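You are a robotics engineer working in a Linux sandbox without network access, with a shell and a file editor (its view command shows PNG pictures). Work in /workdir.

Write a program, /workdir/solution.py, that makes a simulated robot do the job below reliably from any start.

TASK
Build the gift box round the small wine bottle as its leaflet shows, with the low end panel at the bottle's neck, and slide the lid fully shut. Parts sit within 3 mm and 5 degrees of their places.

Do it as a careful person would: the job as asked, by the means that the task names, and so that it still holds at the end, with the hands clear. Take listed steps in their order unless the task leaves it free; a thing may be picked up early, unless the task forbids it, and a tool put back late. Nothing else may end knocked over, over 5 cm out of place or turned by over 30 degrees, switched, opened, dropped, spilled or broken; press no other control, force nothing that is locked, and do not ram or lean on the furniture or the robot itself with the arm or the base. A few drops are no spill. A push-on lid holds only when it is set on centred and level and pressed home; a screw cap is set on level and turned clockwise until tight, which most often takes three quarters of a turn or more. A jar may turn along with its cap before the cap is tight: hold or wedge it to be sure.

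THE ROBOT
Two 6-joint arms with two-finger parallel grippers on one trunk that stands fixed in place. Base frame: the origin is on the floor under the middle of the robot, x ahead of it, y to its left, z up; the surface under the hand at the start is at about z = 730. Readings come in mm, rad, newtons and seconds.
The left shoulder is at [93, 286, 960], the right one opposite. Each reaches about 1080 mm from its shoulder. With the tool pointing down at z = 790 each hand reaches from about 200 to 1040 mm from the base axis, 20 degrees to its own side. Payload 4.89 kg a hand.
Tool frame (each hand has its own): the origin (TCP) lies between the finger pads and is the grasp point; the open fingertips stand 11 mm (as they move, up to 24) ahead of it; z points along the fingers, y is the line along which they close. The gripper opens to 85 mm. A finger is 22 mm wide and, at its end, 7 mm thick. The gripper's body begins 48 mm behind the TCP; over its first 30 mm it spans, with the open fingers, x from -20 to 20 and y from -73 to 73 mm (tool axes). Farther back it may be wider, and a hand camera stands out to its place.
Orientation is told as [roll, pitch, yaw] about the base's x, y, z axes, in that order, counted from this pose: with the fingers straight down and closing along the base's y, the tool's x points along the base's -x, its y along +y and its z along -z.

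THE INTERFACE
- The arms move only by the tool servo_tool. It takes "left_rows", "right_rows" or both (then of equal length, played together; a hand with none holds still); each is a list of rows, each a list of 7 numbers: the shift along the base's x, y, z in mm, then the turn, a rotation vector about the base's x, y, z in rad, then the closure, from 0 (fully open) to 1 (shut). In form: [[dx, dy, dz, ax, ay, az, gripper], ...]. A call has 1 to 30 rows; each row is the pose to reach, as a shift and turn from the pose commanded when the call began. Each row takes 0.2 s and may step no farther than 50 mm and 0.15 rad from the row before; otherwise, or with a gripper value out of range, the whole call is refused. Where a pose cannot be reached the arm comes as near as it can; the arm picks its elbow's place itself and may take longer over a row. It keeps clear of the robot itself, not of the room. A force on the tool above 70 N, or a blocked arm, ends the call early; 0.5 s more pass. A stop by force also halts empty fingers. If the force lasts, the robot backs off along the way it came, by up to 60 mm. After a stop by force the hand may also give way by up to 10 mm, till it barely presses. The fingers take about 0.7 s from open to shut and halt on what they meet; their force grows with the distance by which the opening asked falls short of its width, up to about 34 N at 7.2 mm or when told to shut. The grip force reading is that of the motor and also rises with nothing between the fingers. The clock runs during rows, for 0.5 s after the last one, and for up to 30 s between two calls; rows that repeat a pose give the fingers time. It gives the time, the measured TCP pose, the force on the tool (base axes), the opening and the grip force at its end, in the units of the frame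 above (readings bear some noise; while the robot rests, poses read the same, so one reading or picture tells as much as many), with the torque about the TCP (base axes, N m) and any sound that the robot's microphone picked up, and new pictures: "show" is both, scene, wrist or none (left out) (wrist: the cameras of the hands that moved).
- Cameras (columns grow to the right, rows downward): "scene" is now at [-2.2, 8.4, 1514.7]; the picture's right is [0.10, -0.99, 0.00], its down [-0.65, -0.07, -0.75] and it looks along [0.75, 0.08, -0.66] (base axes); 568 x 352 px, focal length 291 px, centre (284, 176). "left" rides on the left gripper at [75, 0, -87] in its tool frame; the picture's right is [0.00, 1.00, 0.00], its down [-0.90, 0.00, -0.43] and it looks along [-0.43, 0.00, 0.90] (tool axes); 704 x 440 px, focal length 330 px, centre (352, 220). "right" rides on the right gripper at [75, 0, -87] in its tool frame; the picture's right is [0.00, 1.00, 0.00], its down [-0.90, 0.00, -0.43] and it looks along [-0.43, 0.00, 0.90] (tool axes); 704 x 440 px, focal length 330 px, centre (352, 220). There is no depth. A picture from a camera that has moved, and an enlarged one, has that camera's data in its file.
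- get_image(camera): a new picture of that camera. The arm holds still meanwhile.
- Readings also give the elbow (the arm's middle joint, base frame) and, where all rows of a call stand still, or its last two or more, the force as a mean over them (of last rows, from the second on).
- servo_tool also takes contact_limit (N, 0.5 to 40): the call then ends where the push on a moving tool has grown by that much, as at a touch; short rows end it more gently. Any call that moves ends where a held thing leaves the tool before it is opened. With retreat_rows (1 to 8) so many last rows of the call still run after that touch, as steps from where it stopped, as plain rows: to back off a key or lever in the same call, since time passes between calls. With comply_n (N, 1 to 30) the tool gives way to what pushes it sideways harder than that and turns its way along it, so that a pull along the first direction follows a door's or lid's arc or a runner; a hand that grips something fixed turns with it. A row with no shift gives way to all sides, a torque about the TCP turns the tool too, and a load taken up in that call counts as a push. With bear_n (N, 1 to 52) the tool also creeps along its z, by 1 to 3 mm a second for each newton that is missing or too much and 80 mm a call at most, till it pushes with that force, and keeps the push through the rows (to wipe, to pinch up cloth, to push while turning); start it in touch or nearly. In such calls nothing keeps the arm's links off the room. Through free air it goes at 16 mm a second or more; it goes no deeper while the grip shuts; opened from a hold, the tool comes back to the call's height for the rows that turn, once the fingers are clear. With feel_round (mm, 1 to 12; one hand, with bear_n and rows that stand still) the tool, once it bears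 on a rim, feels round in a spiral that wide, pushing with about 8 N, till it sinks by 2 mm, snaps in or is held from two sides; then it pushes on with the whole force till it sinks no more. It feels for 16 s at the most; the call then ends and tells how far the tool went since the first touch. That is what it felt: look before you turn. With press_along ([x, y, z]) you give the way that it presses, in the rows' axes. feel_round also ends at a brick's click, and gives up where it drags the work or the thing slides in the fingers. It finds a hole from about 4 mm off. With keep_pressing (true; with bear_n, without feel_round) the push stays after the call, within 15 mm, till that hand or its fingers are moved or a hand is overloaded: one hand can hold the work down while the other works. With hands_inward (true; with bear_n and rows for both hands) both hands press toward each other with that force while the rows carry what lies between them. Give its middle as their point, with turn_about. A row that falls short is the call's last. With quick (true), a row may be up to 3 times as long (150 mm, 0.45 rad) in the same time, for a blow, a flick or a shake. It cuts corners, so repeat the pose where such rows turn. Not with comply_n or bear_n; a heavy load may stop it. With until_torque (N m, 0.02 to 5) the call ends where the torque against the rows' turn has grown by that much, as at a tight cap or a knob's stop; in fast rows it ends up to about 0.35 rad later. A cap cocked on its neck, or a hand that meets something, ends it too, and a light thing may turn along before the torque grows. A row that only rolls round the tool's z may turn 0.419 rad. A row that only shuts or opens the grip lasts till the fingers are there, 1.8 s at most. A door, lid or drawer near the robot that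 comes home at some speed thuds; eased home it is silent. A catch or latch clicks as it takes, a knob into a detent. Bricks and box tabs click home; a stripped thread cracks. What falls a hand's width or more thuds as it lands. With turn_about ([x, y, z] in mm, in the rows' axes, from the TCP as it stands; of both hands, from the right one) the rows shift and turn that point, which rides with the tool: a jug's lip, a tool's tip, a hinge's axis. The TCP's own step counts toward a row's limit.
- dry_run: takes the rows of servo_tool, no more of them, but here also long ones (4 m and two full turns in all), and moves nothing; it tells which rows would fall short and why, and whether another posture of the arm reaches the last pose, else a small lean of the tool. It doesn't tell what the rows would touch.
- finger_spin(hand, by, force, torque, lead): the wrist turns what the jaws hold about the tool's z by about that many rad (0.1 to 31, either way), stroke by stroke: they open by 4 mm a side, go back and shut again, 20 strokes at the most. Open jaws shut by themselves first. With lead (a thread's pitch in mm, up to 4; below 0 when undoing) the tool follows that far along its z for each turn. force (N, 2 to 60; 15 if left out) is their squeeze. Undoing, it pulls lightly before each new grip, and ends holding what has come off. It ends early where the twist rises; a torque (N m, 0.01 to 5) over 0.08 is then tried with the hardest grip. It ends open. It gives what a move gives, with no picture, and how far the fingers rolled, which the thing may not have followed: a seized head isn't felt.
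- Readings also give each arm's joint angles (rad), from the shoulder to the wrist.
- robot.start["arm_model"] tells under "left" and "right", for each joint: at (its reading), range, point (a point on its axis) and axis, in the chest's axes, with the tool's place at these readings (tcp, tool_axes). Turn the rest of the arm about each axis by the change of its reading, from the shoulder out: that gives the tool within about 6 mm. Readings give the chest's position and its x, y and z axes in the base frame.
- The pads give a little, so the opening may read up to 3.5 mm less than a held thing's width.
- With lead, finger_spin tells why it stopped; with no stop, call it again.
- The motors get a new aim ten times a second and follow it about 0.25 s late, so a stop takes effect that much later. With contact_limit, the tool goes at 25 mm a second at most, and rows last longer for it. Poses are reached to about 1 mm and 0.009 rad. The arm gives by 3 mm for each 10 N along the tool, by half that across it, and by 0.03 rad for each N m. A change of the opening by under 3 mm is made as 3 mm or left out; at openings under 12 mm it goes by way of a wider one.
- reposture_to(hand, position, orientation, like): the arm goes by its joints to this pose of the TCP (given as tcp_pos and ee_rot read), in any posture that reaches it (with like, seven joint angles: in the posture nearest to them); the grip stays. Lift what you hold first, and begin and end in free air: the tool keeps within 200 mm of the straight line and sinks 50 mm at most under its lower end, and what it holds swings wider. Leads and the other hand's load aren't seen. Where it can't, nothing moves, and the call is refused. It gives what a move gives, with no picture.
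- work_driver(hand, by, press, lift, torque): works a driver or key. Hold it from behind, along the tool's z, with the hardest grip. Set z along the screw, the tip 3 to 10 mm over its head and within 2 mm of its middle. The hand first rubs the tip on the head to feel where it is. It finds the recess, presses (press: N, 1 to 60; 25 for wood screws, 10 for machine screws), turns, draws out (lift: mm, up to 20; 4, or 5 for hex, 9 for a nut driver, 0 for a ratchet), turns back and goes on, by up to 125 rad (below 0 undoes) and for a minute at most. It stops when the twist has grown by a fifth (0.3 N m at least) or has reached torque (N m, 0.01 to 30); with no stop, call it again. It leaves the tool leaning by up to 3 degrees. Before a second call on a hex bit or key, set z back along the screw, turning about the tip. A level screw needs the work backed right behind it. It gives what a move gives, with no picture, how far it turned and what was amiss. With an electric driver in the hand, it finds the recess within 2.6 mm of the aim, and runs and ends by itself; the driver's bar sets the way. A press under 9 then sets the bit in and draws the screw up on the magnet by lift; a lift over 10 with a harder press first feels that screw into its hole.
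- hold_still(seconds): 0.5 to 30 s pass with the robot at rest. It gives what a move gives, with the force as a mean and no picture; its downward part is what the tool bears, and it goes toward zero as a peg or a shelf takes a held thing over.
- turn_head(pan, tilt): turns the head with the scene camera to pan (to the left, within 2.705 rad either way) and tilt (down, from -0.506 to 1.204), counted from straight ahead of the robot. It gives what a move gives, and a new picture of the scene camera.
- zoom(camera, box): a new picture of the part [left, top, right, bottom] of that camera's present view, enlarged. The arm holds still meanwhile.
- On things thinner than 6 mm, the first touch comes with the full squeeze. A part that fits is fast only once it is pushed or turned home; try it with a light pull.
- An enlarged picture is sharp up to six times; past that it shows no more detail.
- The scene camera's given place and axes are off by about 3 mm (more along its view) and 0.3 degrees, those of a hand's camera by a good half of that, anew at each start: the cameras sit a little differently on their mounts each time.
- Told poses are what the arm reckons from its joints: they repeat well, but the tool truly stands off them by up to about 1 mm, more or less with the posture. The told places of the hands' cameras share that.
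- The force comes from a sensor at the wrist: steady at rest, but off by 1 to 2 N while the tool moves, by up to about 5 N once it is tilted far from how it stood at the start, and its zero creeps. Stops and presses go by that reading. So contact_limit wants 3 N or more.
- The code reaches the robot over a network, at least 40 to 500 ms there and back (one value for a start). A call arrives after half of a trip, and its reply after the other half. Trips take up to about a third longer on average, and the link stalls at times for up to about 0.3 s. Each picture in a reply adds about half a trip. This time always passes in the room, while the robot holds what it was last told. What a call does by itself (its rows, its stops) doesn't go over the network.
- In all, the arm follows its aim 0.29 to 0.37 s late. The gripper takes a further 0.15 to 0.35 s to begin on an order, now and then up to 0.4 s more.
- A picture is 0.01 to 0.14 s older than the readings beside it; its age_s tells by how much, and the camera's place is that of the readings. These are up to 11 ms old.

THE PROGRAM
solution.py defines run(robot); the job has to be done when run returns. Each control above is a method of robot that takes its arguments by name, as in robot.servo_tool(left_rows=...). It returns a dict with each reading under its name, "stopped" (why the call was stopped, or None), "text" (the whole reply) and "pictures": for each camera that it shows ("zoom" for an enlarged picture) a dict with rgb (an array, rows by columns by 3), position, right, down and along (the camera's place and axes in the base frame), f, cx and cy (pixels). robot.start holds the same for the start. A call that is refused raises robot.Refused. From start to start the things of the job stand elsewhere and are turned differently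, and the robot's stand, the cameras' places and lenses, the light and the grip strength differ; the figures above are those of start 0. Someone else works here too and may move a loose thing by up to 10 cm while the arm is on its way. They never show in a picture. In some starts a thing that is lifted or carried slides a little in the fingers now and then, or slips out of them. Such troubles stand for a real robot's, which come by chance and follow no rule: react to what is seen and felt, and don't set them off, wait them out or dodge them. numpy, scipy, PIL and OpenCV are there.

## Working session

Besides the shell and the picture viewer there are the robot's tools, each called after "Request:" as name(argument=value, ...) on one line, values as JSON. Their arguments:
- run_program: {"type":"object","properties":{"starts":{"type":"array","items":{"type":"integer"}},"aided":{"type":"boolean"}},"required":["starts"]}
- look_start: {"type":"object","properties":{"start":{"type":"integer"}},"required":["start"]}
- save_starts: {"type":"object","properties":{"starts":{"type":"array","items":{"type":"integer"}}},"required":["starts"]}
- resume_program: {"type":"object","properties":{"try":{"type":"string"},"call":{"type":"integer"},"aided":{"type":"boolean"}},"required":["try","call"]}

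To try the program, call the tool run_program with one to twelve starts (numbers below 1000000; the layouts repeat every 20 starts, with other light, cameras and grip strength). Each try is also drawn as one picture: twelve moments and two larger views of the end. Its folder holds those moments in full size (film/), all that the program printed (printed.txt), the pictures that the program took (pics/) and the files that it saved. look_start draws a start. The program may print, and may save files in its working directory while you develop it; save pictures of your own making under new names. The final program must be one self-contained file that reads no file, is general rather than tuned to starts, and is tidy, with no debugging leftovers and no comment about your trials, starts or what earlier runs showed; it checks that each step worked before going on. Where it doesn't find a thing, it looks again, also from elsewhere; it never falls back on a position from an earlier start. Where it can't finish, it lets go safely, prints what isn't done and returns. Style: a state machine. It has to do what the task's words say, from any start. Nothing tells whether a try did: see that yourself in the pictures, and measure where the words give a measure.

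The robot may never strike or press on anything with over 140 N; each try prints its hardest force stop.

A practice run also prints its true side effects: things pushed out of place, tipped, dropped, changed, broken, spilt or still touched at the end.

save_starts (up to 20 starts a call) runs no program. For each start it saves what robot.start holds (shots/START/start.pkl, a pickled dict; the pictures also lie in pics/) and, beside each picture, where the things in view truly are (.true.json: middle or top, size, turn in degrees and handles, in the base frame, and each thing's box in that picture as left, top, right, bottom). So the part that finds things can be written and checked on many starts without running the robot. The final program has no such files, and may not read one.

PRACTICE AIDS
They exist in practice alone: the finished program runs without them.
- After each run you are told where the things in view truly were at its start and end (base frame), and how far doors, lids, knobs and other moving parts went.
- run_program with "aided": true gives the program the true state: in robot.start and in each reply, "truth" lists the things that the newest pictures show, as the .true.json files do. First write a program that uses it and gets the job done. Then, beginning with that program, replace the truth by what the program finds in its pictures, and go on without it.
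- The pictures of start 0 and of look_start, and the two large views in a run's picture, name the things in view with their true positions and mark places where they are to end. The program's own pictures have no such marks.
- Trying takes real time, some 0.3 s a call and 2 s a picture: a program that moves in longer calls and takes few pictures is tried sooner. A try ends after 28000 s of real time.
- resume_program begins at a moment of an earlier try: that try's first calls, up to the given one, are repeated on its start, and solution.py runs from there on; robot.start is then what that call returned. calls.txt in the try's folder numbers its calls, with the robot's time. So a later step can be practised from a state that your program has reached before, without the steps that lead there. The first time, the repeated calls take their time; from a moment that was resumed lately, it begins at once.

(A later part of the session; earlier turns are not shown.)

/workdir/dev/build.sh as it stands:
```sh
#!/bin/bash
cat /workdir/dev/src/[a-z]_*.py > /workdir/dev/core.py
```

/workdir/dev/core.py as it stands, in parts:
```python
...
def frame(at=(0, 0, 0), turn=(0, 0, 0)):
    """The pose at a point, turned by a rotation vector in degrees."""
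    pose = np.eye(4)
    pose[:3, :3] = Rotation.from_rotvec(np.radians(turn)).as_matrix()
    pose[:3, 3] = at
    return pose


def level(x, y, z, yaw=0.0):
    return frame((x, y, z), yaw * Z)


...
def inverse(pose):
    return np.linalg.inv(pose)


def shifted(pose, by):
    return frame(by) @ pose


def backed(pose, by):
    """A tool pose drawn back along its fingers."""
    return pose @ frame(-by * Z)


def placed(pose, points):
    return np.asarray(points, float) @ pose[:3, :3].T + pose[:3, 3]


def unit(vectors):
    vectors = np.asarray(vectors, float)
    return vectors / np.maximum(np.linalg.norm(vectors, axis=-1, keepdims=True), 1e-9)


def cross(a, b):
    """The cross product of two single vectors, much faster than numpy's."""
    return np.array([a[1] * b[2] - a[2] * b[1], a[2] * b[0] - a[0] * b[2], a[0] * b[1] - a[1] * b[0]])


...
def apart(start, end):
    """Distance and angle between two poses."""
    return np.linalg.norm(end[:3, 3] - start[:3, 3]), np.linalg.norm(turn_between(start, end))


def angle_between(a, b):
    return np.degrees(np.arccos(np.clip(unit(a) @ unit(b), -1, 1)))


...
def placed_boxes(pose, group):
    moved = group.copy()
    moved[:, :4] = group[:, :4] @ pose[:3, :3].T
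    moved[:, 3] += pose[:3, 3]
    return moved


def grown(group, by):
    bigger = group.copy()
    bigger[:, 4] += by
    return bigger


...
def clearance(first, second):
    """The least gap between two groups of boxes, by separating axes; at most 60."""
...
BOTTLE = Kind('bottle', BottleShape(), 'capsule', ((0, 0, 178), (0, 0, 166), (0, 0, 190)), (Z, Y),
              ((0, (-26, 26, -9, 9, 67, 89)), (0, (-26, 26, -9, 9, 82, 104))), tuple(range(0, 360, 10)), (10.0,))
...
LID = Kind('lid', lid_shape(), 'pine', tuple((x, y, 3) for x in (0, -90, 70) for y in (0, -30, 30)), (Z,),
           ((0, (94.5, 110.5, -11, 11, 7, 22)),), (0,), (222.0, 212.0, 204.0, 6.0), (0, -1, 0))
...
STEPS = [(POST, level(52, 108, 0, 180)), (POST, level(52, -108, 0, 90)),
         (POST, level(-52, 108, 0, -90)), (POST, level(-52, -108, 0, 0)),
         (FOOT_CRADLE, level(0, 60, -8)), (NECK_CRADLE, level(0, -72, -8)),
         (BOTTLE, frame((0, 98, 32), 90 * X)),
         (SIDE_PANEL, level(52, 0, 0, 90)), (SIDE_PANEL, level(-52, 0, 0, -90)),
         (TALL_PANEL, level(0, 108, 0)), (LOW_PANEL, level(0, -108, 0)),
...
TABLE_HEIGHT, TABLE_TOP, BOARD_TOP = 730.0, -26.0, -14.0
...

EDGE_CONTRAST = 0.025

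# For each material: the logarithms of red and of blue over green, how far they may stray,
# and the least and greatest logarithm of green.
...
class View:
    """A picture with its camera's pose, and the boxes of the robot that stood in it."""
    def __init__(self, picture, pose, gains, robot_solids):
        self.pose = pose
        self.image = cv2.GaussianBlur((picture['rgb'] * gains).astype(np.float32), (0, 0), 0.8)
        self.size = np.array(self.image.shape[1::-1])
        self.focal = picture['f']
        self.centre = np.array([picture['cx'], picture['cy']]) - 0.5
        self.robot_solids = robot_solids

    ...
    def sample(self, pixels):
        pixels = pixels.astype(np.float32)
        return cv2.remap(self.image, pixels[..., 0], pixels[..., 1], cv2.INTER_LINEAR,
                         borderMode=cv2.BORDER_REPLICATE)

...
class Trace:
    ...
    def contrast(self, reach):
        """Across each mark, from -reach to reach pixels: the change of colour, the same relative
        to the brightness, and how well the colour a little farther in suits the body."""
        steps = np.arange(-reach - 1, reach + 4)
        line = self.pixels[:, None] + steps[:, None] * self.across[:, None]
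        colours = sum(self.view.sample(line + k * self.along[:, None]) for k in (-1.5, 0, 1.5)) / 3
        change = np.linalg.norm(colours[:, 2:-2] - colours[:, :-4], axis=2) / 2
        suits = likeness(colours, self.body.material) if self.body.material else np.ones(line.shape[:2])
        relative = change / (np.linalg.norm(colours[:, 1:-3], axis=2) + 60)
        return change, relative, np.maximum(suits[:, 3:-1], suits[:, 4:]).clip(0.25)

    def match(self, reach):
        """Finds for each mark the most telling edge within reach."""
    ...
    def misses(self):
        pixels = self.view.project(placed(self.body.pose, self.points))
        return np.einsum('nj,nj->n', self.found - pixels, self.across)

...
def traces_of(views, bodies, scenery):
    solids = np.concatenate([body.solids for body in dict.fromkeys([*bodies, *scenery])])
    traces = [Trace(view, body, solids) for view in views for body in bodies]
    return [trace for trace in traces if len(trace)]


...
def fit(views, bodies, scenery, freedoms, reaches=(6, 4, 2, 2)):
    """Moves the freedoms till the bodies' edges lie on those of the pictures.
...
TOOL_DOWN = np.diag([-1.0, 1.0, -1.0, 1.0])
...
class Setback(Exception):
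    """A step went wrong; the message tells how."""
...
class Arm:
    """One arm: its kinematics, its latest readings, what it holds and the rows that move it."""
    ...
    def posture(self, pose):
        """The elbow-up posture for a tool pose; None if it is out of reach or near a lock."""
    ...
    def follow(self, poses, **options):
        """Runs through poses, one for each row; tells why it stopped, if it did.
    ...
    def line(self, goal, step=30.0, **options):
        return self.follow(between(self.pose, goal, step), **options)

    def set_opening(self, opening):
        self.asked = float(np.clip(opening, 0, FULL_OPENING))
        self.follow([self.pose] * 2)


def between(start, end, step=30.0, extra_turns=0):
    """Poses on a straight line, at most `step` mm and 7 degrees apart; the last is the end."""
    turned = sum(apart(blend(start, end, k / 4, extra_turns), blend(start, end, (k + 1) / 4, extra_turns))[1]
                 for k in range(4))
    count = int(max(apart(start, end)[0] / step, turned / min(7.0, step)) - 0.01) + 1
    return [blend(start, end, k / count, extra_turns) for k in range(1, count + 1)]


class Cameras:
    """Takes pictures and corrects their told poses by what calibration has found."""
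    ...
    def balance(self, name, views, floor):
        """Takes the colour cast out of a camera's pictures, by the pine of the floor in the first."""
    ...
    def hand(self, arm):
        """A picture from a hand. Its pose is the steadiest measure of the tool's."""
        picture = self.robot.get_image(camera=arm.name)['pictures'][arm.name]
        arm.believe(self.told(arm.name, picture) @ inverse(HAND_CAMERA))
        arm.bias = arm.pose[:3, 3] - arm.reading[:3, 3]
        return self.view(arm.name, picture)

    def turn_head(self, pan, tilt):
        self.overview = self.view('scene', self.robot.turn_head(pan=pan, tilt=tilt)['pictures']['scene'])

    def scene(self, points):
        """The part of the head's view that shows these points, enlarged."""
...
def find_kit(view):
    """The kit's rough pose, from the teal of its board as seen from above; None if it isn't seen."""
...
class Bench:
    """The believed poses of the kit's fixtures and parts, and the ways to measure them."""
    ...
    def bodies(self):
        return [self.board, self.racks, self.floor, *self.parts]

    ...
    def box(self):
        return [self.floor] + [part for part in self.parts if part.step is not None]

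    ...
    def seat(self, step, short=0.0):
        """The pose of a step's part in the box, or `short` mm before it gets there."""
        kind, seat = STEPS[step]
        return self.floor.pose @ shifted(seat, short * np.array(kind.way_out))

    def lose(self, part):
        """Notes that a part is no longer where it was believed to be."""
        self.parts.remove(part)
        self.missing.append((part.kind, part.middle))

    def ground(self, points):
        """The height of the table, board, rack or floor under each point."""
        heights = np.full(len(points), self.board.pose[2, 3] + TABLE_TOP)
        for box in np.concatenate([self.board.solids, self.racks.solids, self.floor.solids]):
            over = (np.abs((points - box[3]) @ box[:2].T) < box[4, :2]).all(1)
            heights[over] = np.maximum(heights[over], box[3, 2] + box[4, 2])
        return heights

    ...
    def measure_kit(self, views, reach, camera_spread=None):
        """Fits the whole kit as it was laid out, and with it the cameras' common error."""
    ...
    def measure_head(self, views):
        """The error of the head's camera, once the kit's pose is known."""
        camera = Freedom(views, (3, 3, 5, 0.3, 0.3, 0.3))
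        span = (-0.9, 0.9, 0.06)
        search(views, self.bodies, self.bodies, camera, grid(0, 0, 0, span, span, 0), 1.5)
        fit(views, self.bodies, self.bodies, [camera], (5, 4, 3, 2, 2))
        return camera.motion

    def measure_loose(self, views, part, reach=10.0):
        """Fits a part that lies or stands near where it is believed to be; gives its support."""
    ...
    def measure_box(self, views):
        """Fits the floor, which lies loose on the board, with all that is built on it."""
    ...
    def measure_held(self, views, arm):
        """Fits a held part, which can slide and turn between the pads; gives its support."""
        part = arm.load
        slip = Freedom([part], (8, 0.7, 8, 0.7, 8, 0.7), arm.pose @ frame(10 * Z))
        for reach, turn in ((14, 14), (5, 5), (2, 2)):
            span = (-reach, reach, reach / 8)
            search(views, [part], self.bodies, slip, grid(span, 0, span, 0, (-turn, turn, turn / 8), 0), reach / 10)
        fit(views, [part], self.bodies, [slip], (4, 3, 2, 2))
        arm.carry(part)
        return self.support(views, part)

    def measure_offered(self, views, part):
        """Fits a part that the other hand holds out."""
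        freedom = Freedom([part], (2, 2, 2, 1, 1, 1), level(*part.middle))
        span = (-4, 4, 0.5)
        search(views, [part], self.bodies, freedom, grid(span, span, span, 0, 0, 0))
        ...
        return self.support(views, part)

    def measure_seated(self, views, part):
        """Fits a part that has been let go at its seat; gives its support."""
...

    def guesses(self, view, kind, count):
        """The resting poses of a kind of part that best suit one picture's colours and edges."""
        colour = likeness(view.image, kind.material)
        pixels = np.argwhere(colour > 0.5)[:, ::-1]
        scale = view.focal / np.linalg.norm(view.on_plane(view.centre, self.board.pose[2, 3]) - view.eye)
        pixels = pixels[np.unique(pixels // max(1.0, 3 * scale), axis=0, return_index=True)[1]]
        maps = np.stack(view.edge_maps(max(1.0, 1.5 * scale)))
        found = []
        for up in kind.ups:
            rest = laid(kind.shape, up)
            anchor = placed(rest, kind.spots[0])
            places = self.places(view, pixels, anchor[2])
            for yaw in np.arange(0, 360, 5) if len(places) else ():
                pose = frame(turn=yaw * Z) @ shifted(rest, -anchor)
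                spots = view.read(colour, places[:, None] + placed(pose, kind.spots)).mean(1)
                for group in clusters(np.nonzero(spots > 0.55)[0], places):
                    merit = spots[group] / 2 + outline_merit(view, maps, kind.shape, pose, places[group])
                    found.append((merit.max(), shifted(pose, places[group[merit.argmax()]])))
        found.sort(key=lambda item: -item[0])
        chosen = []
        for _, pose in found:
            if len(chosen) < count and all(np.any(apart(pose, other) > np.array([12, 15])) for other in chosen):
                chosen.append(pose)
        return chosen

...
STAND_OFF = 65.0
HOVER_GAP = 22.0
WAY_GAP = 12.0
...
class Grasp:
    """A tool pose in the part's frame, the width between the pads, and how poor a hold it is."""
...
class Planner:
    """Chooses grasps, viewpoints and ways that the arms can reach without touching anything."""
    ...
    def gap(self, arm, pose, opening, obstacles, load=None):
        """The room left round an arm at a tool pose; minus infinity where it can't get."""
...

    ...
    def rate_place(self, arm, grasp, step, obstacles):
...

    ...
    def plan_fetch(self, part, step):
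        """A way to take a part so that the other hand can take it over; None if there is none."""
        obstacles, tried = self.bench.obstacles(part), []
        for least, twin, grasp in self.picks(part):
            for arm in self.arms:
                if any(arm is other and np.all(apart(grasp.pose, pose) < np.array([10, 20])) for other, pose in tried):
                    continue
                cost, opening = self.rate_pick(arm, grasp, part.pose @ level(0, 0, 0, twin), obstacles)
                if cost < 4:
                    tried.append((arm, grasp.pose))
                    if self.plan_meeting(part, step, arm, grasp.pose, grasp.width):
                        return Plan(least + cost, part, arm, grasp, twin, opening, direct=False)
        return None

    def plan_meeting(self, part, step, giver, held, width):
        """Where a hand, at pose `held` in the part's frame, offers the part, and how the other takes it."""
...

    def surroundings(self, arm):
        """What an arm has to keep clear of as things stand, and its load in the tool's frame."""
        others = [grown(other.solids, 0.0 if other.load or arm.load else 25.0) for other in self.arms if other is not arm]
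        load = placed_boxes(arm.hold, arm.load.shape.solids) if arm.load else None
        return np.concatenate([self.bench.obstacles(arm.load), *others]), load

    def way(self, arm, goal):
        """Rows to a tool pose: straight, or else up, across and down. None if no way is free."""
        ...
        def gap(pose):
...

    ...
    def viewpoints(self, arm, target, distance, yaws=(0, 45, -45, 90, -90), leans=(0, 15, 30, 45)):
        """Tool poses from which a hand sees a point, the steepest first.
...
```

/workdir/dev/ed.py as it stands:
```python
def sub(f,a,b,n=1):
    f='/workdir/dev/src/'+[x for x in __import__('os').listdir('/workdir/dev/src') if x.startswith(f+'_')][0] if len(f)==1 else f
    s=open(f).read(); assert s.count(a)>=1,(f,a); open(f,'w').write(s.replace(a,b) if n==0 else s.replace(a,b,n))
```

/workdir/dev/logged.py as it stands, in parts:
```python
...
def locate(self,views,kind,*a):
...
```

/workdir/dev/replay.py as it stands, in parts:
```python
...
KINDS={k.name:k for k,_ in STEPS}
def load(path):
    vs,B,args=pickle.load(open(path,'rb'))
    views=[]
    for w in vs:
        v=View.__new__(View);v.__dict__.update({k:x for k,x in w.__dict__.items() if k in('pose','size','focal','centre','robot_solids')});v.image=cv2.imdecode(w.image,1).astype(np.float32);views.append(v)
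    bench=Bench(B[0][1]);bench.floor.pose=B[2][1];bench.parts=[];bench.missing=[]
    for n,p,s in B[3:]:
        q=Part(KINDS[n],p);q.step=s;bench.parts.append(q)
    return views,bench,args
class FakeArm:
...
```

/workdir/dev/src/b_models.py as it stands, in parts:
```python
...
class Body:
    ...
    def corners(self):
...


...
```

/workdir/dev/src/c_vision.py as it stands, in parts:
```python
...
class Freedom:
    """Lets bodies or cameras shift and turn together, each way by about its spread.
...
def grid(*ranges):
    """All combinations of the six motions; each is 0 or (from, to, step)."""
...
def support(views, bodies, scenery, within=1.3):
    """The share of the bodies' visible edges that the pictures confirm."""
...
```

```bash
cd /workdir/dev; python - <<'E'
from ed import sub
sub('c',"        self.image = cv2.GaussianBlur((picture['rgb'] * gains).astype(np.float32), (0, 0), 0.8)\n",
"        light = (picture['rgb'] * gains).astype(np.float32) ** GAMMA\n        self.image = cv2.GaussianBlur(light, (0, 0), 0.8) ** (1 / GAMMA)\n")
sub('c',"EDGE_CONTRAST = 0.025\n","EDGE_CONTRAST = 0.025\nGAMMA = 2.2\n")
sub('c','''        """Across each mark, from -reach to reach pixels: the change of colour, the same relative
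        to the brightness, and how well the colour a little farther in suits the body."""''','''        """Across each mark, from -reach to reach pixels: the change of light, the relative change
        of colour, and how well the colour a little farther in suits the body."""''')
sub('c','''        change = np.linalg.norm(colours[:, 2:-2] - colours[:, :-4], axis=2) / 2
''','''        before, after = colours[:, :-4], colours[:, 2:-2]
        change = np.linalg.norm(after ** GAMMA - before ** GAMMA, axis=2)
        relative = np.linalg.norm(after - before, axis=2) / 2 / (np.linalg.norm(colours[:, 1:-3], axis=2) + 60)
''')
sub('c','''        relative = change / (np.linalg.norm(colours[:, 1:-3], axis=2) + 60)
''','')
f='/workdir/dev/replay.py'
sub(f,"v.image=cv2.imdecode(w.image,1).astype(np.float32);views.append(v)","v.image=reblur(path,w);views.append(v)")
sub(f,"def load(path):",'''import os,functools,core
@functools.lru_cache(2)
def thumbs(d):
    fs=sorted(glob.glob(d+'/pics/*.png'));return fs,[cv2.resize(cv2.imread(f,0),(32,20),interpolation=cv2.INTER_AREA).astype(float) for f in fs]
def reblur(path,w):
    old=cv2.imdecode(w.image,1).astype(np.float32)
    fs,T=thumbs(os.path.dirname(path));t=cv2.resize(cv2.cvtColor(old,cv2.COLOR_RGB2GRAY),(32,20),interpolation=cv2.INTER_AREA)
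    e=[np.std(x/x.mean()-t/t.mean()) for x in T];raw=cv2.imread(fs[np.argmin(e)])[:,:,::-1].astype(np.float32)
    g=np.median(old/np.maximum(cv2.GaussianBlur(raw,(0,0),.8),1),(0,1))
    return View(dict(rgb=raw,f=1,cx=0,cy=0),None,g,None).image
def load(path):''')
E
bash build.sh; cat > t11.py <<'E'
from replay import *
import core
np.set_printoptions(precision=2)
for f in sorted(glob.glob('../runs/01[45]*/m*_seated.pkl'))[:4]+sorted(glob.glob('../runs/015*/m*_[sh]e[al]*.pkl'))[1:]+['../runs/014_start1/m036_loose.pkl','../runs/014_start1/m021_seated.pkl']:
  row=[];row2=[]
  for g in (1,1.6,2.2):
    core.GAMMA=g
    views,bench,(i,tool)=load(f);part=bench.bodies[i]
    for v in views:
            t=traces_of([v],[part],bench.bodies)[0];t.match(2);m=t.misses()
            ok=(t.strength>0.9)&(np.abs(m)<1.8)
            a=v.sample((t.pixels+3*t.across)[None])[0].sum(1);b=v.sample((t.pixels-3*t.across)[None])[0].sum(1)
            row.append((m*np.sign(b-a))[ok].mean())
    m0=part.middle
    if 'held' in f: bench.measure_held(views,FakeArm(tool,part));row2.append(part.middle-m0)
  print(f[8:],np.array(row),*row2)
E
python t11.py
```

```text
014_start1/m009_seated.pkl [0.29 0.25 0.17 0.2  0.08 0.14]
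014_start1/m012_seated.pkl [ 0.12  0.04  0.01  0.01 -0.1   0.02]
014_start1/m015_seated.pkl [ 0.35  0.17  0.18  0.06  0.03 -0.02]
014_start1/m018_seated.pkl [0.29 0.03 0.19 0.03 0.1  0.02]
015_start5/m008_held.pkl [ 0.1   0.14  0.09  0.26 -0.    0.31] [ 0.5   0.78 -0.47] [ 0.49  0.73 -0.36] [ 0.48  0.72 -0.32]
015_start5/m009_held.pkl [0.19 0.34 0.14 0.31 0.13 0.29] [ 0.03 -0.17  0.48] [-0.01 -0.06  0.26] [-0.02 -0.13  0.42]
015_start5/m010_seated.pkl [0.31 0.2  0.23 0.21 0.14 0.16]
015_start5/m012_held.pkl [0.32 0.19 0.26 0.15 0.2  0.14] [ 1.19 -0.61 -1.59] [ 0.85 -0.62 -1.09] [ 0.66 -0.61 -0.81]
014_start1/m036_loose.pkl [-1.2  -0.87 -0.7 ]
014_start1/m021_seated.pkl [-0.01 -0.41 -0.15 -0.37 -0.27 -0.32]
```

```bash
cd /workdir/dev; cp src/g_job.py /tmp/g_old.py; python - <<'E'
from ed import sub
sub('e','''        part = arm.load
        slip = Freedom([part], (8, 0.7, 8, 0.7, 8, 0.7), arm.pose @ frame(10 * Z))
        for reach, turn in ((14, 14), (5, 5), (2, 2)):
            span = (-reach, reach, reach / 8)
            search(views, [part], self.bodies, slip, grid(span, 0, span, 0, (-turn, turn, turn / 8), 0), reach / 10)
        fit(views, [part], self.bodies, [slip], (4, 3, 2, 2))
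        arm.carry(part)
''','''        part, expected, pads = arm.load, arm.load.pose, arm.pose @ frame(10 * Z)
        slip = Freedom([part], (8, 0.7, 8, 0.7, 8, 0.7), pads)
        for reach in (14, 5, 2):
            span = (-reach, reach, reach / 8)
            search(views, [part], self.bodies, slip, grid(span, 0, span, 0, span, 0), reach / 10)
        fit(views, [part], self.bodies, [slip], (4, 3, 2, 2))
        if is_near(expected, part.pose, 2.2, 1.5):
            part.pose = expected
            fit(views, [part], self.bodies, [Freedom([part], (0.35, 0.5, 0.35, 0.4, 0.3, 0.4), pads)], (4, 3, 2, 2))
        arm.carry(part)
''')
sub('a','''def angle_between(a, b):''','''def is_near(first, second, distance, angle):
    return np.all(np.less(apart(first, second), (distance, angle)))


def angle_between(a, b):''')
sub('e',"all(np.any(apart(pose, other) > np.array([12, 15])) for other in chosen)","not any(is_near(pose, other, 12, 15) for other in chosen)")
sub('f',"np.all(apart(grasp.pose, pose) < np.array([10, 20]))","is_near(grasp.pose, pose, 10, 20)")
sub('e','''        kind, seat = STEPS[step]
        return self.floor.pose @ shifted(seat, short * np.array(kind.way_out))
''','''        return shifted(self.floor.pose @ STEPS[step][1], short * self.way_out(step))

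    def way_out(self, step):
        return self.floor.pose[:3, :3] @ STEPS[step][0].way_out

    def shortfall(self, part, step):
        """How far a part still is from its seat, along its way in."""
        return (part.middle - placed(self.seat(step), part.shape.middle)) @ self.way_out(step)

    def is_engaged(self, part, step):
        """Whether a part sits in the box on the way to its seat."""
        short = self.shortfall(part, step)
        return short < part.kind.entries[0] - 2 and is_near(part.pose, self.seat(step, short), 4, 5)
''')
sub('f','''    def surroundings(self, arm):''','''    def free_place(self, arm):
        """A tool pose that has the load, turned as it is, just above bare board or table."""
        obstacles, load = self.surroundings(arm)
        part = arm.load
        foot = np.append(part.middle[:2], part.corners[:, 2].min())
        spots = placed(self.bench.board.pose, list(itertools.product(range(-160, 121, 35), range(-520, 521, 40), (0,))))
        spots[:, 2] = self.bench.ground(spots)
        for spot in sorted(spots, key=lambda spot: np.linalg.norm(spot - foot)):
            pose = shifted(arm.pose, spot + 16 * Z - foot)
            room = clearance(placed_boxes(pose, load), np.concatenate([b.solids for b in self.bench.bodies[1:] if b is not part]))
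            if room > 30 and self.gap(arm, pose, arm.opening, obstacles, load) > WAY_GAP and self.way(arm, pose):
                return pose
        return None

    def surroundings(self, arm):''')
E
cat > src/g_job.py <<'E'
# ---------------------------------------------------------------------------- the job

SEEN = 0.5
MOST_SETBACKS = 12
NUDGES = ((0, 0), (0, 0), (1.5, 0), (-1.5, 0), (0, 1.2), (0, -1.2))


class Job:
    """A state machine: each state is a method that does its work and returns the next state."""

    def __init__(self, robot):
        self.arms = [Arm(robot, 'left'), Arm(robot, 'right')]
        self.cameras = Cameras(robot, self.arms)
        self.bench = self.planner = self.plan = None
        self.calibrated = False
        self.step = 0
        self.short = 0.0
        self.fumbles = 0
        self.setbacks = [0] * (len(STEPS) + 1)

    def run(self):
        state = self.survey
        while state:
            try:
                state = state()
            except Setback as setback:
                print('Setback:', setback)
                self.setbacks[self.step] += 1
                state = self.recover if self.setbacks[self.step] <= MOST_SETBACKS else self.give_up

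    # ------------------------------------------------------------------------ shared moves

    def other(self, arm):
        return self.arms[arm is self.arms[0]]

    def parking(self, arm):
        return level(*(arm.base + (470, arm.side * 230, 110)), arm.side * 25) @ TOOL_DOWN

    def move(self, arm, rows, **options):
        """Runs rows and tells why they stopped, if they did; a lost load is a setback."""
        stopped = arm.follow(rows, **options)
        if arm.load and (stopped or arm.opening < 3):
            arm.set_opening(0)
            if arm.opening < 3:
                part = arm.load
                arm.carry(None)
                self.bench.lose(part)
                raise Setback('the %s has slipped out of the fingers' % part.kind.name)
        return stopped

    def travel(self, arm, goal):
        rows = self.planner.way(arm, goal)
        if rows is None:
            raise Setback('no way is free for the %s arm' % arm.name)
        stopped = self.move(arm, rows)
        if stopped:
            raise Setback(stopped)

    def park(self, arm):
        if not is_near(arm.pose, self.parking(arm), 5, 5):
            self.travel(arm, self.parking(arm))

    def let_go(self, arm, wider=10):
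        """Opens a hand a little and draws it back along its fingers, as far as there is room."""
        arm.carry(None)
        arm.set_opening(arm.opening + wider)
        obstacles = self.bench.obstacles()
        backs = [back for back in (STAND_OFF, 45) if self.planner.gap(arm, backed(arm.pose, back), arm.opening, obstacles) > 0]
        arm.line(backed(arm.pose, max(backs, default=25)), 12.0)

    def set_down(self, arm):
        """Lowers a load onto a free place and lets it go; it has to be looked for afterwards."""
        part, place = arm.load, self.planner.free_place(arm)
        if place is not None:
            self.travel(arm, place)
        drop = part.corners[:, 2].min() - TABLE_HEIGHT + 10
        self.move(arm, between(arm.pose, shifted(arm.pose, -drop * Z), 3.0), contact_limit=5)
        self.let_go(arm, 20)
        self.bench.lose(part)

    def look(self, arm, target, distance, **choices):
        """A hand's picture of a point, from the first viewpoint that it can get to."""
        for pose in self.planner.viewpoints(arm, target, distance, **choices):
            if self.planner.way(arm, pose):
                self.travel(arm, pose)
                return [self.cameras.hand(arm)]
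        return []

    def look_at_box(self, arm):
        """Pictures of the box and the part at work, from its hand and from the head."""
        points = np.concatenate([self.bench.floor.corners, self.plan.part.corners])
        views = [self.cameras.hand(arm), self.cameras.scene(points)]
        if self.bench.measure_box(views) < SEEN:
            raise Setback('the box is not where it was')
        return views

    def look_over_table(self):
        corners_of = [[(-200, y - 230, TABLE_TOP), (150, y + 230, 170)] for y in (0, -450, 400)]
        return [self.cameras.scene(placed(self.bench.board.pose, points)) for points in corners_of]

    def find_missing(self, views, least):
        for kind, near in list(self.bench.missing):
            part, confirmed = self.bench.locate(views, kind)
            if confirmed > least:
                self.bench.parts.append(part)
                self.bench.missing = [item for item in self.bench.missing if item[1] is not near]

    # ------------------------------------------------------------------------ states

    def survey(self):
        """Moves the hands aside and finds the kit with the head's camera."""
        for arm in self.arms:
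            above = shifted(arm.pose, (self.parking(arm)[2, 3] - arm.pose[2, 3]) * Z)
            arm.follow(between(arm.pose, above) + between(above, self.parking(arm), 45.0))
        for pan, tilt in ((0.0, 0.75), (0.5, 0.75), (-0.5, 0.75), (0.0, 1.1)):
            self.cameras.turn_head(pan, tilt)
            kit = find_kit(self.cameras.overview)
            if kit is not None:
                self.bench = Bench(kit)
                self.planner = Planner(self.bench, self.arms)
                return self.calibrate
        raise Setback('the kit is not to be seen')

    def calibrate(self):
        """Finds each camera's error on its mount, from pictures of the kit."""
        bench, cameras = self.bench, self.cameras
        overview = self.look_over_table()
        cameras.balance('scene', overview, bench.floor)
        bench.measure_kit(overview, 24.0)
        places = []
        for arm in self.arms:
            middle = bench.board.pose[:3, 3]
            views = self.look(arm, middle, 270)
            views += self.look(arm, middle, 270, yaws=(75, 60)) + self.look(arm, middle, 270, yaws=(-75, -60))
            views += self.look(arm, middle + arm.side * 150 * Y, 340, leans=(15, 30, 45))
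            self.park(arm)
            cameras.balance(arm.name, views, bench.floor)
            cameras.mounts[arm.name] = cameras.mounts[arm.name] @ bench.measure_kit(views, 12.0, (3, 3, 4, 0.4, 0.4, 0.4))
            if bench.support(views, bench.floor) < 0.7:
                raise Setback('the floor is not clear in the pictures')
            places.append(bench.board.pose[:3, 3])
        cameras.shifts['left'] = places[1] - places[0]
        cameras.mounts['scene'] = bench.measure_head(overview)
        self.calibrated = True
        self.find_missing(overview, 0.6)
        return self.choose

    def choose(self):
        """Takes up the first step of the leaflet that isn't done, and plans it."""
        built = {part.step for part in self.bench.parts}
        self.step = min(set(range(len(STEPS) + 1)) - built)
        if self.bench.missing:
            return self.search
        if self.step == len(STEPS):
            return self.finish
        kind = STEPS[self.step][0]
        parts = [part for part in self.bench.parts if part.kind is kind and part.step is None]
        parts = [part for part in parts if self.bench.is_engaged(part, self.step)] or parts
        for make_plan in (self.planner.plan, self.planner.plan_fetch):
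            plans = [plan for plan in (make_plan(part, self.step) for part in parts) if plan]
            if plans:
                self.plan = min(plans, key=lambda plan: plan.cost)
                self.park(self.other(self.plan.arm))
                return self.approach
        raise Setback('no grasp suits the %s' % kind.name)

    def search(self):
        """Looks for a missing part, first with the head, then with the hands from above."""
        kind, near = self.bench.missing[0]
        count = len(self.bench.missing)
        for arm in self.arms:
            self.park(arm)
        self.find_missing([self.cameras.scene(near * (1, 1, 0) + [(-150, -150, 730), (150, 150, 900)])], 0.6)
        spots = placed(self.bench.board.pose, list(itertools.product((-110, 100), range(-500, 501, 200), (0,))))
        for spot in sorted(spots, key=lambda spot: np.linalg.norm(spot - near)):
            if len(self.bench.missing) < count:
                return self.choose
            arm = min(self.arms, key=lambda arm: np.linalg.norm(arm.base - spot))
            self.park(self.other(arm))
            self.find_missing(self.look(arm, spot, 330), 0.6)
        raise Setback('the %s is not to be found' % kind.name)

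    def approach(self):
        """Brings the open hand before the part and looks where exactly it is now."""
        plan, arm, part = self.plan, self.plan.arm, self.plan.part
        part.pose = expected = part.pose @ level(0, 0, 0, plan.twin)
        arm.asked = plan.opening
        self.travel(arm, backed(part.pose @ plan.grasp.pose, STAND_OFF))
        views = [self.cameras.hand(arm), self.cameras.scene(part.corners)]
        if self.other(arm).load:
            self.bench.measure_offered(views, part)
        elif self.bench.measure_loose(views, part) < SEEN:
            part.pose = expected
            self.bench.lose(part)
            raise Setback('the %s is not where it was' % part.kind.name)
        elif not is_near(expected, part.pose, 8, 8):
            raise Setback('the %s has been moved' % part.kind.name)
        return self.grip

    def grip(self):
        """Feels its way to the part, shuts the fingers and checks their opening."""
        plan, arm, part = self.plan, self.plan.arm, self.plan.part
        tool = part.pose @ plan.grasp.pose
        far, near = backed(tool, 45), backed(tool, 6)
        arm.follow(between(arm.pose, far, 10.0) + between(far, near, 5.0) + between(near, tool, 2.0), contact_limit=8)
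        if is_near(arm.pose, tool, 3, 3):
            arm.set_opening(0)
        if arm.asked or abs(arm.opening + 0.7 - plan.grasp.width) > 3:
            self.let_go(arm, plan.opening - arm.opening)
            raise Setback('the fingers have missed the %s' % part.kind.name)
        arm.carry(part)
        self.fumbles = 0
        if self.other(arm).load:
            return self.take_over
        if self.bench.is_engaged(part, self.step):
            self.short = self.bench.shortfall(part, self.step)
            return self.insert
        return self.lift

    def lift(self):
        """Draws the part straight up, till it is clear of its neighbours."""
        arm = self.plan.arm
        obstacles, load = self.planner.surroundings(arm)
        above = shifted(arm.pose, 30 * Z)
        for _ in range(8):
            if self.planner.gap(arm, above, arm.opening, obstacles, load) < WAY_GAP and arm.posture(shifted(above, 10 * Z)):
                above = shifted(above, 10 * Z)
        if self.move(arm, between(arm.pose, above, 5.0), contact_limit=15):
            self.let_go(arm)
            raise Setback('the %s does not come free' % self.plan.part.kind.name)
        return self.carry if self.plan.direct else self.offer

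    def offer(self):
        """Holds the part out to the other hand, which can take it as the box needs."""
        arm, part = self.plan.arm, self.plan.part
        for _ in range(3):
            meeting = self.planner.plan_meeting(part, self.step, arm, inverse(arm.hold), round(arm.opening))
            if meeting is None:
                raise Setback('the hands cannot pass the %s' % part.kind.name)
            self.travel(arm, meeting[0])
            believed = part.pose
            self.bench.measure_held([self.cameras.hand(arm), self.cameras.scene(part.corners)], arm)
            if is_near(believed, part.pose, 2.5, 5):
                self.plan = meeting[1]
                return self.approach
        raise Setback('the %s keeps sliding' % part.kind.name)

    def take_over(self):
        giver = self.other(self.plan.arm)
        self.let_go(giver, 14)
        self.park(giver)
        return self.carry

    def carry(self):
        """Brings the part to a short way before where it enters the box."""
        arm = self.plan.arm
        self.short = self.plan.part.kind.entries[0] + HOVER_GAP
        self.travel(arm, self.bench.seat(self.step, self.short) @ inverse(arm.hold))
        return self.align

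    def align(self):
        """Measures the box and the part in the fingers, and lines the one up with the other.

        After pushes that have stuck, the aim is nudged to one side after the other.
        """
        arm, part = self.plan.arm, self.plan.part
        for _ in range(3):
            if self.bench.measure_held(self.look_at_box(arm), arm) < SEEN - 0.1:
                raise Setback('the %s is not clear in the pictures' % part.kind.name)
            across = unit(np.cross(self.bench.way_out(self.step), arm.pose[:3, 0]))
            nudge = np.dot(NUDGES[self.fumbles], [np.cross(across, self.bench.way_out(self.step)), across])
            goal = shifted(self.bench.seat(self.step, self.short), nudge) @ inverse(arm.hold)
            lined_up = is_near(arm.pose, goal, 4, 2.5)
            stopped = self.move(arm, between(arm.pose, goal, 5.0), contact_limit=6)
            if lined_up and not stopped:
                return self.insert
        raise Setback('the %s does not line up with the box' % part.kind.name)

    def insert(self):
        """Moves the part in, slowly wherever it meets the box anew, and stops at any resistance.

        A chamfer that has stopped the part has also guided it, so the push is tried again as
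        long as it gains. The lid pauses on its way, to be lined up anew.
        """
        arm, part = self.plan.arm, self.plan.part
        ends, limit = ((187, 25, -2.5), 4) if part.kind is LID else ((-0.4,), 7)
        end = max((end for end in ends if end < self.short - 8), default=ends[-1])
        gain, stopped = np.inf, True
        while stopped and gain > 0.6 and self.short > 1.2:
            shorts = [self.short]
            while shorts[-1] > end:
                slow = any(-4 < shorts[-1] - entry < 8 for entry in (*part.kind.entries, 0))
                shorts.append(max(end, shorts[-1] - (2 if slow else 5)))
            rows = [shifted(arm.pose, (short - self.short) * self.bench.way_out(self.step)) for short in shorts[1:]]
            stopped = self.move(arm, rows, contact_limit=limit)
            self.short = self.bench.shortfall(part, self.step)
            gain = shorts[0] - self.short
        if self.short < 3:
            return self.release
        if stopped:
            raise Setback('the %s sticks %.0f mm before its seat' % (part.kind.name, self.short))
        return self.align

    def release(self):
        self.let_go(self.plan.arm, 20 if self.plan.part.kind is BOTTLE else 10)
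        return self.inspect

    def inspect(self):
        """Checks that the part sits at its seat."""
        part = self.plan.part
        views = self.look_at_box(self.plan.arm)
        part.pose = seat = self.bench.seat(self.step)
        if self.bench.measure_seated(views, part) < SEEN - 0.1:
            self.bench.lose(part)
            raise Setback('the %s has not stayed in the box' % part.kind.name)
        if np.linalg.norm(part.middle - placed(seat, part.shape.middle)) > 2.4 or apart(part.pose, seat)[1] > 4:
            raise Setback('the %s does not sit right' % part.kind.name)
        part.step, part.pose = self.step, seat
        return self.choose

    def recover(self):
        """Goes on from a setback. A held part is tried again a few times, then set down."""
        if not self.calibrated:
            return self.survey
        holders = [arm for arm in self.arms if arm.load]
        if not holders:
            return self.choose
        arm, part = holders[0], holders[0].load
        self.plan.arm = arm
        self.fumbles += 1
        short, hover = self.bench.shortfall(part, self.step), part.kind.entries[0] + HOVER_GAP
        if short < hover and is_near(part.pose, self.bench.seat(self.step, short), 10, 10):
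            back = shifted(arm.pose, (hover - short) * self.bench.way_out(self.step))
            self.move(arm, between(arm.pose, back, 5.0), contact_limit=12)
        self.park(self.other(arm))
        if self.fumbles >= len(NUDGES):
            self.set_down(arm)
            return self.choose
        return self.carry if self.planner.can_place(arm, self.step) else self.offer

    def give_up(self):
        """Sets down what is held, clears the hands away and tells what is left to do."""
        for arm in self.arms if self.calibrated else ():
            with contextlib.suppress(Setback):
                if arm.load:
                    self.set_down(arm)
                self.park(arm)
        built = {part.step for part in self.bench.parts} if self.calibrated else ()
        print('Not built in:', ', '.join(kind.name for step, (kind, _) in enumerate(STEPS) if step not in built))

    def finish(self):
        for arm in self.arms:
            self.park(arm)
        print('The gift box is built and its lid is shut.')


def run(robot):
    Job(robot).run()
E
python - <<'E'
from ed import sub
sub('a',"import functools\n","import contextlib\nimport functools\n")
sub('f','''    def picks(self, part, seat=None):''','''    def can_place(self, arm, step):
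        """Whether an arm can seat its load as it now lies in the fingers."""
        held = Grasp(inverse(arm.hold), arm.opening, 0.0)
        return self.rate_place(arm, held, step, grown(self.bench.obstacles(arm.load), -1.0))[0] < np.inf

    def picks(self, part, seat=None):''')
E
bash build.sh; python -c "import logged"; cat > ../solution.py <<'E'
import sys; sys.path.insert(0,'/workdir/dev')
import logged
def run(robot):
    logged.run(robot,lambda job,n:sum(job.setbacks)>3)
E
```

```text
(no output)
```

Request:
run_program(starts=[5])

```text
start 5: the program ran to its end; ended at 568 s after 251 calls; force stops 0; side effects: none; picture: runs/016_start5/film.png
truly, at the start (base frame, mm): grooved walnut corner post middle [555.0, -195.0, 790.0], turned 0.0 degrees; grooved walnut corner post middle [555.0, -245.0, 790.0], turned -90.0 degrees; grooved walnut corner post middle [555.0, -295.0, 790.0], turned -90.0 degrees; grooved walnut corner post middle [555.0, -345.0, 790.0], turned -180.0 degrees; railed side panel middle [686.0, 320.0, 785.0], turned -90.0 degrees; railed side panel middle [741.0, 320.0, 785.0], turned -90.0 degrees; tall end panel middle [625.0, 256.0, 785.0], turned -90.0 degrees; low end panel middle [625.0, 384.0, 779.0], turned -90.0 degrees; bottle neck cradle middle [570.0, 256.0, 766.0], turned -90.0 degrees; bottle foot cradle middle [495.0, 433.0, 734.0], turned 78.0 degrees; small wine bottle middle [682.0, -549.0, 756.0], turned 0.0 degrees; small sliding lid middle [665.0, -266.0, 769.0], turned -90.0 degrees; gift box leaflet middle [939.0, 245.0, 863.0], turned -90.0 degrees; teal kit board middle [670.0, 20.0, 748.0], turned -90.0 degrees; mortised gift box floor middle [685.0, 20.0, 749.0], turned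 -90.0 degrees; ice pail leaflet middle [939.0, -205.0, 863.0], turned -90.0 degrees
truly, at the end (base frame, mm): grooved walnut corner post middle [738.0, -78.0, 790.0], turned 90.0 degrees; grooved walnut corner post middle [633.0, 138.0, 790.0], turned -90.0 degrees; grooved walnut corner post middle [634.0, -79.0, 790.0], turned 0.0 degrees; grooved walnut corner post middle [737.0, 139.0, 790.0], turned -180.0 degrees; railed side panel middle [639.0, 29.0, 794.0], turned -90.0 degrees; railed side panel middle [733.0, 30.0, 794.0], turned 90.0 degrees; tall end panel middle [685.0, 139.0, 794.0], turned 0.0 degrees; low end panel middle [686.0, -78.0, 788.0], turned 0.0 degrees; bottle neck cradle middle [686.0, -42.0, 767.0], turned -180.0 degrees; bottle foot cradle middle [685.0, 89.0, 762.0], turned -180.0 degrees; small wine bottle middle [685.0, 32.0, 788.0], turned 0.0 degrees; small sliding lid middle [686.0, 26.0, 831.0], turned -90.0 degrees
The gift box is built and its lid is shut.
setbacks [0, 0, 0, 0, 0, 0, 0, 0, 0, 0, 0, 0, 0] real 426
```

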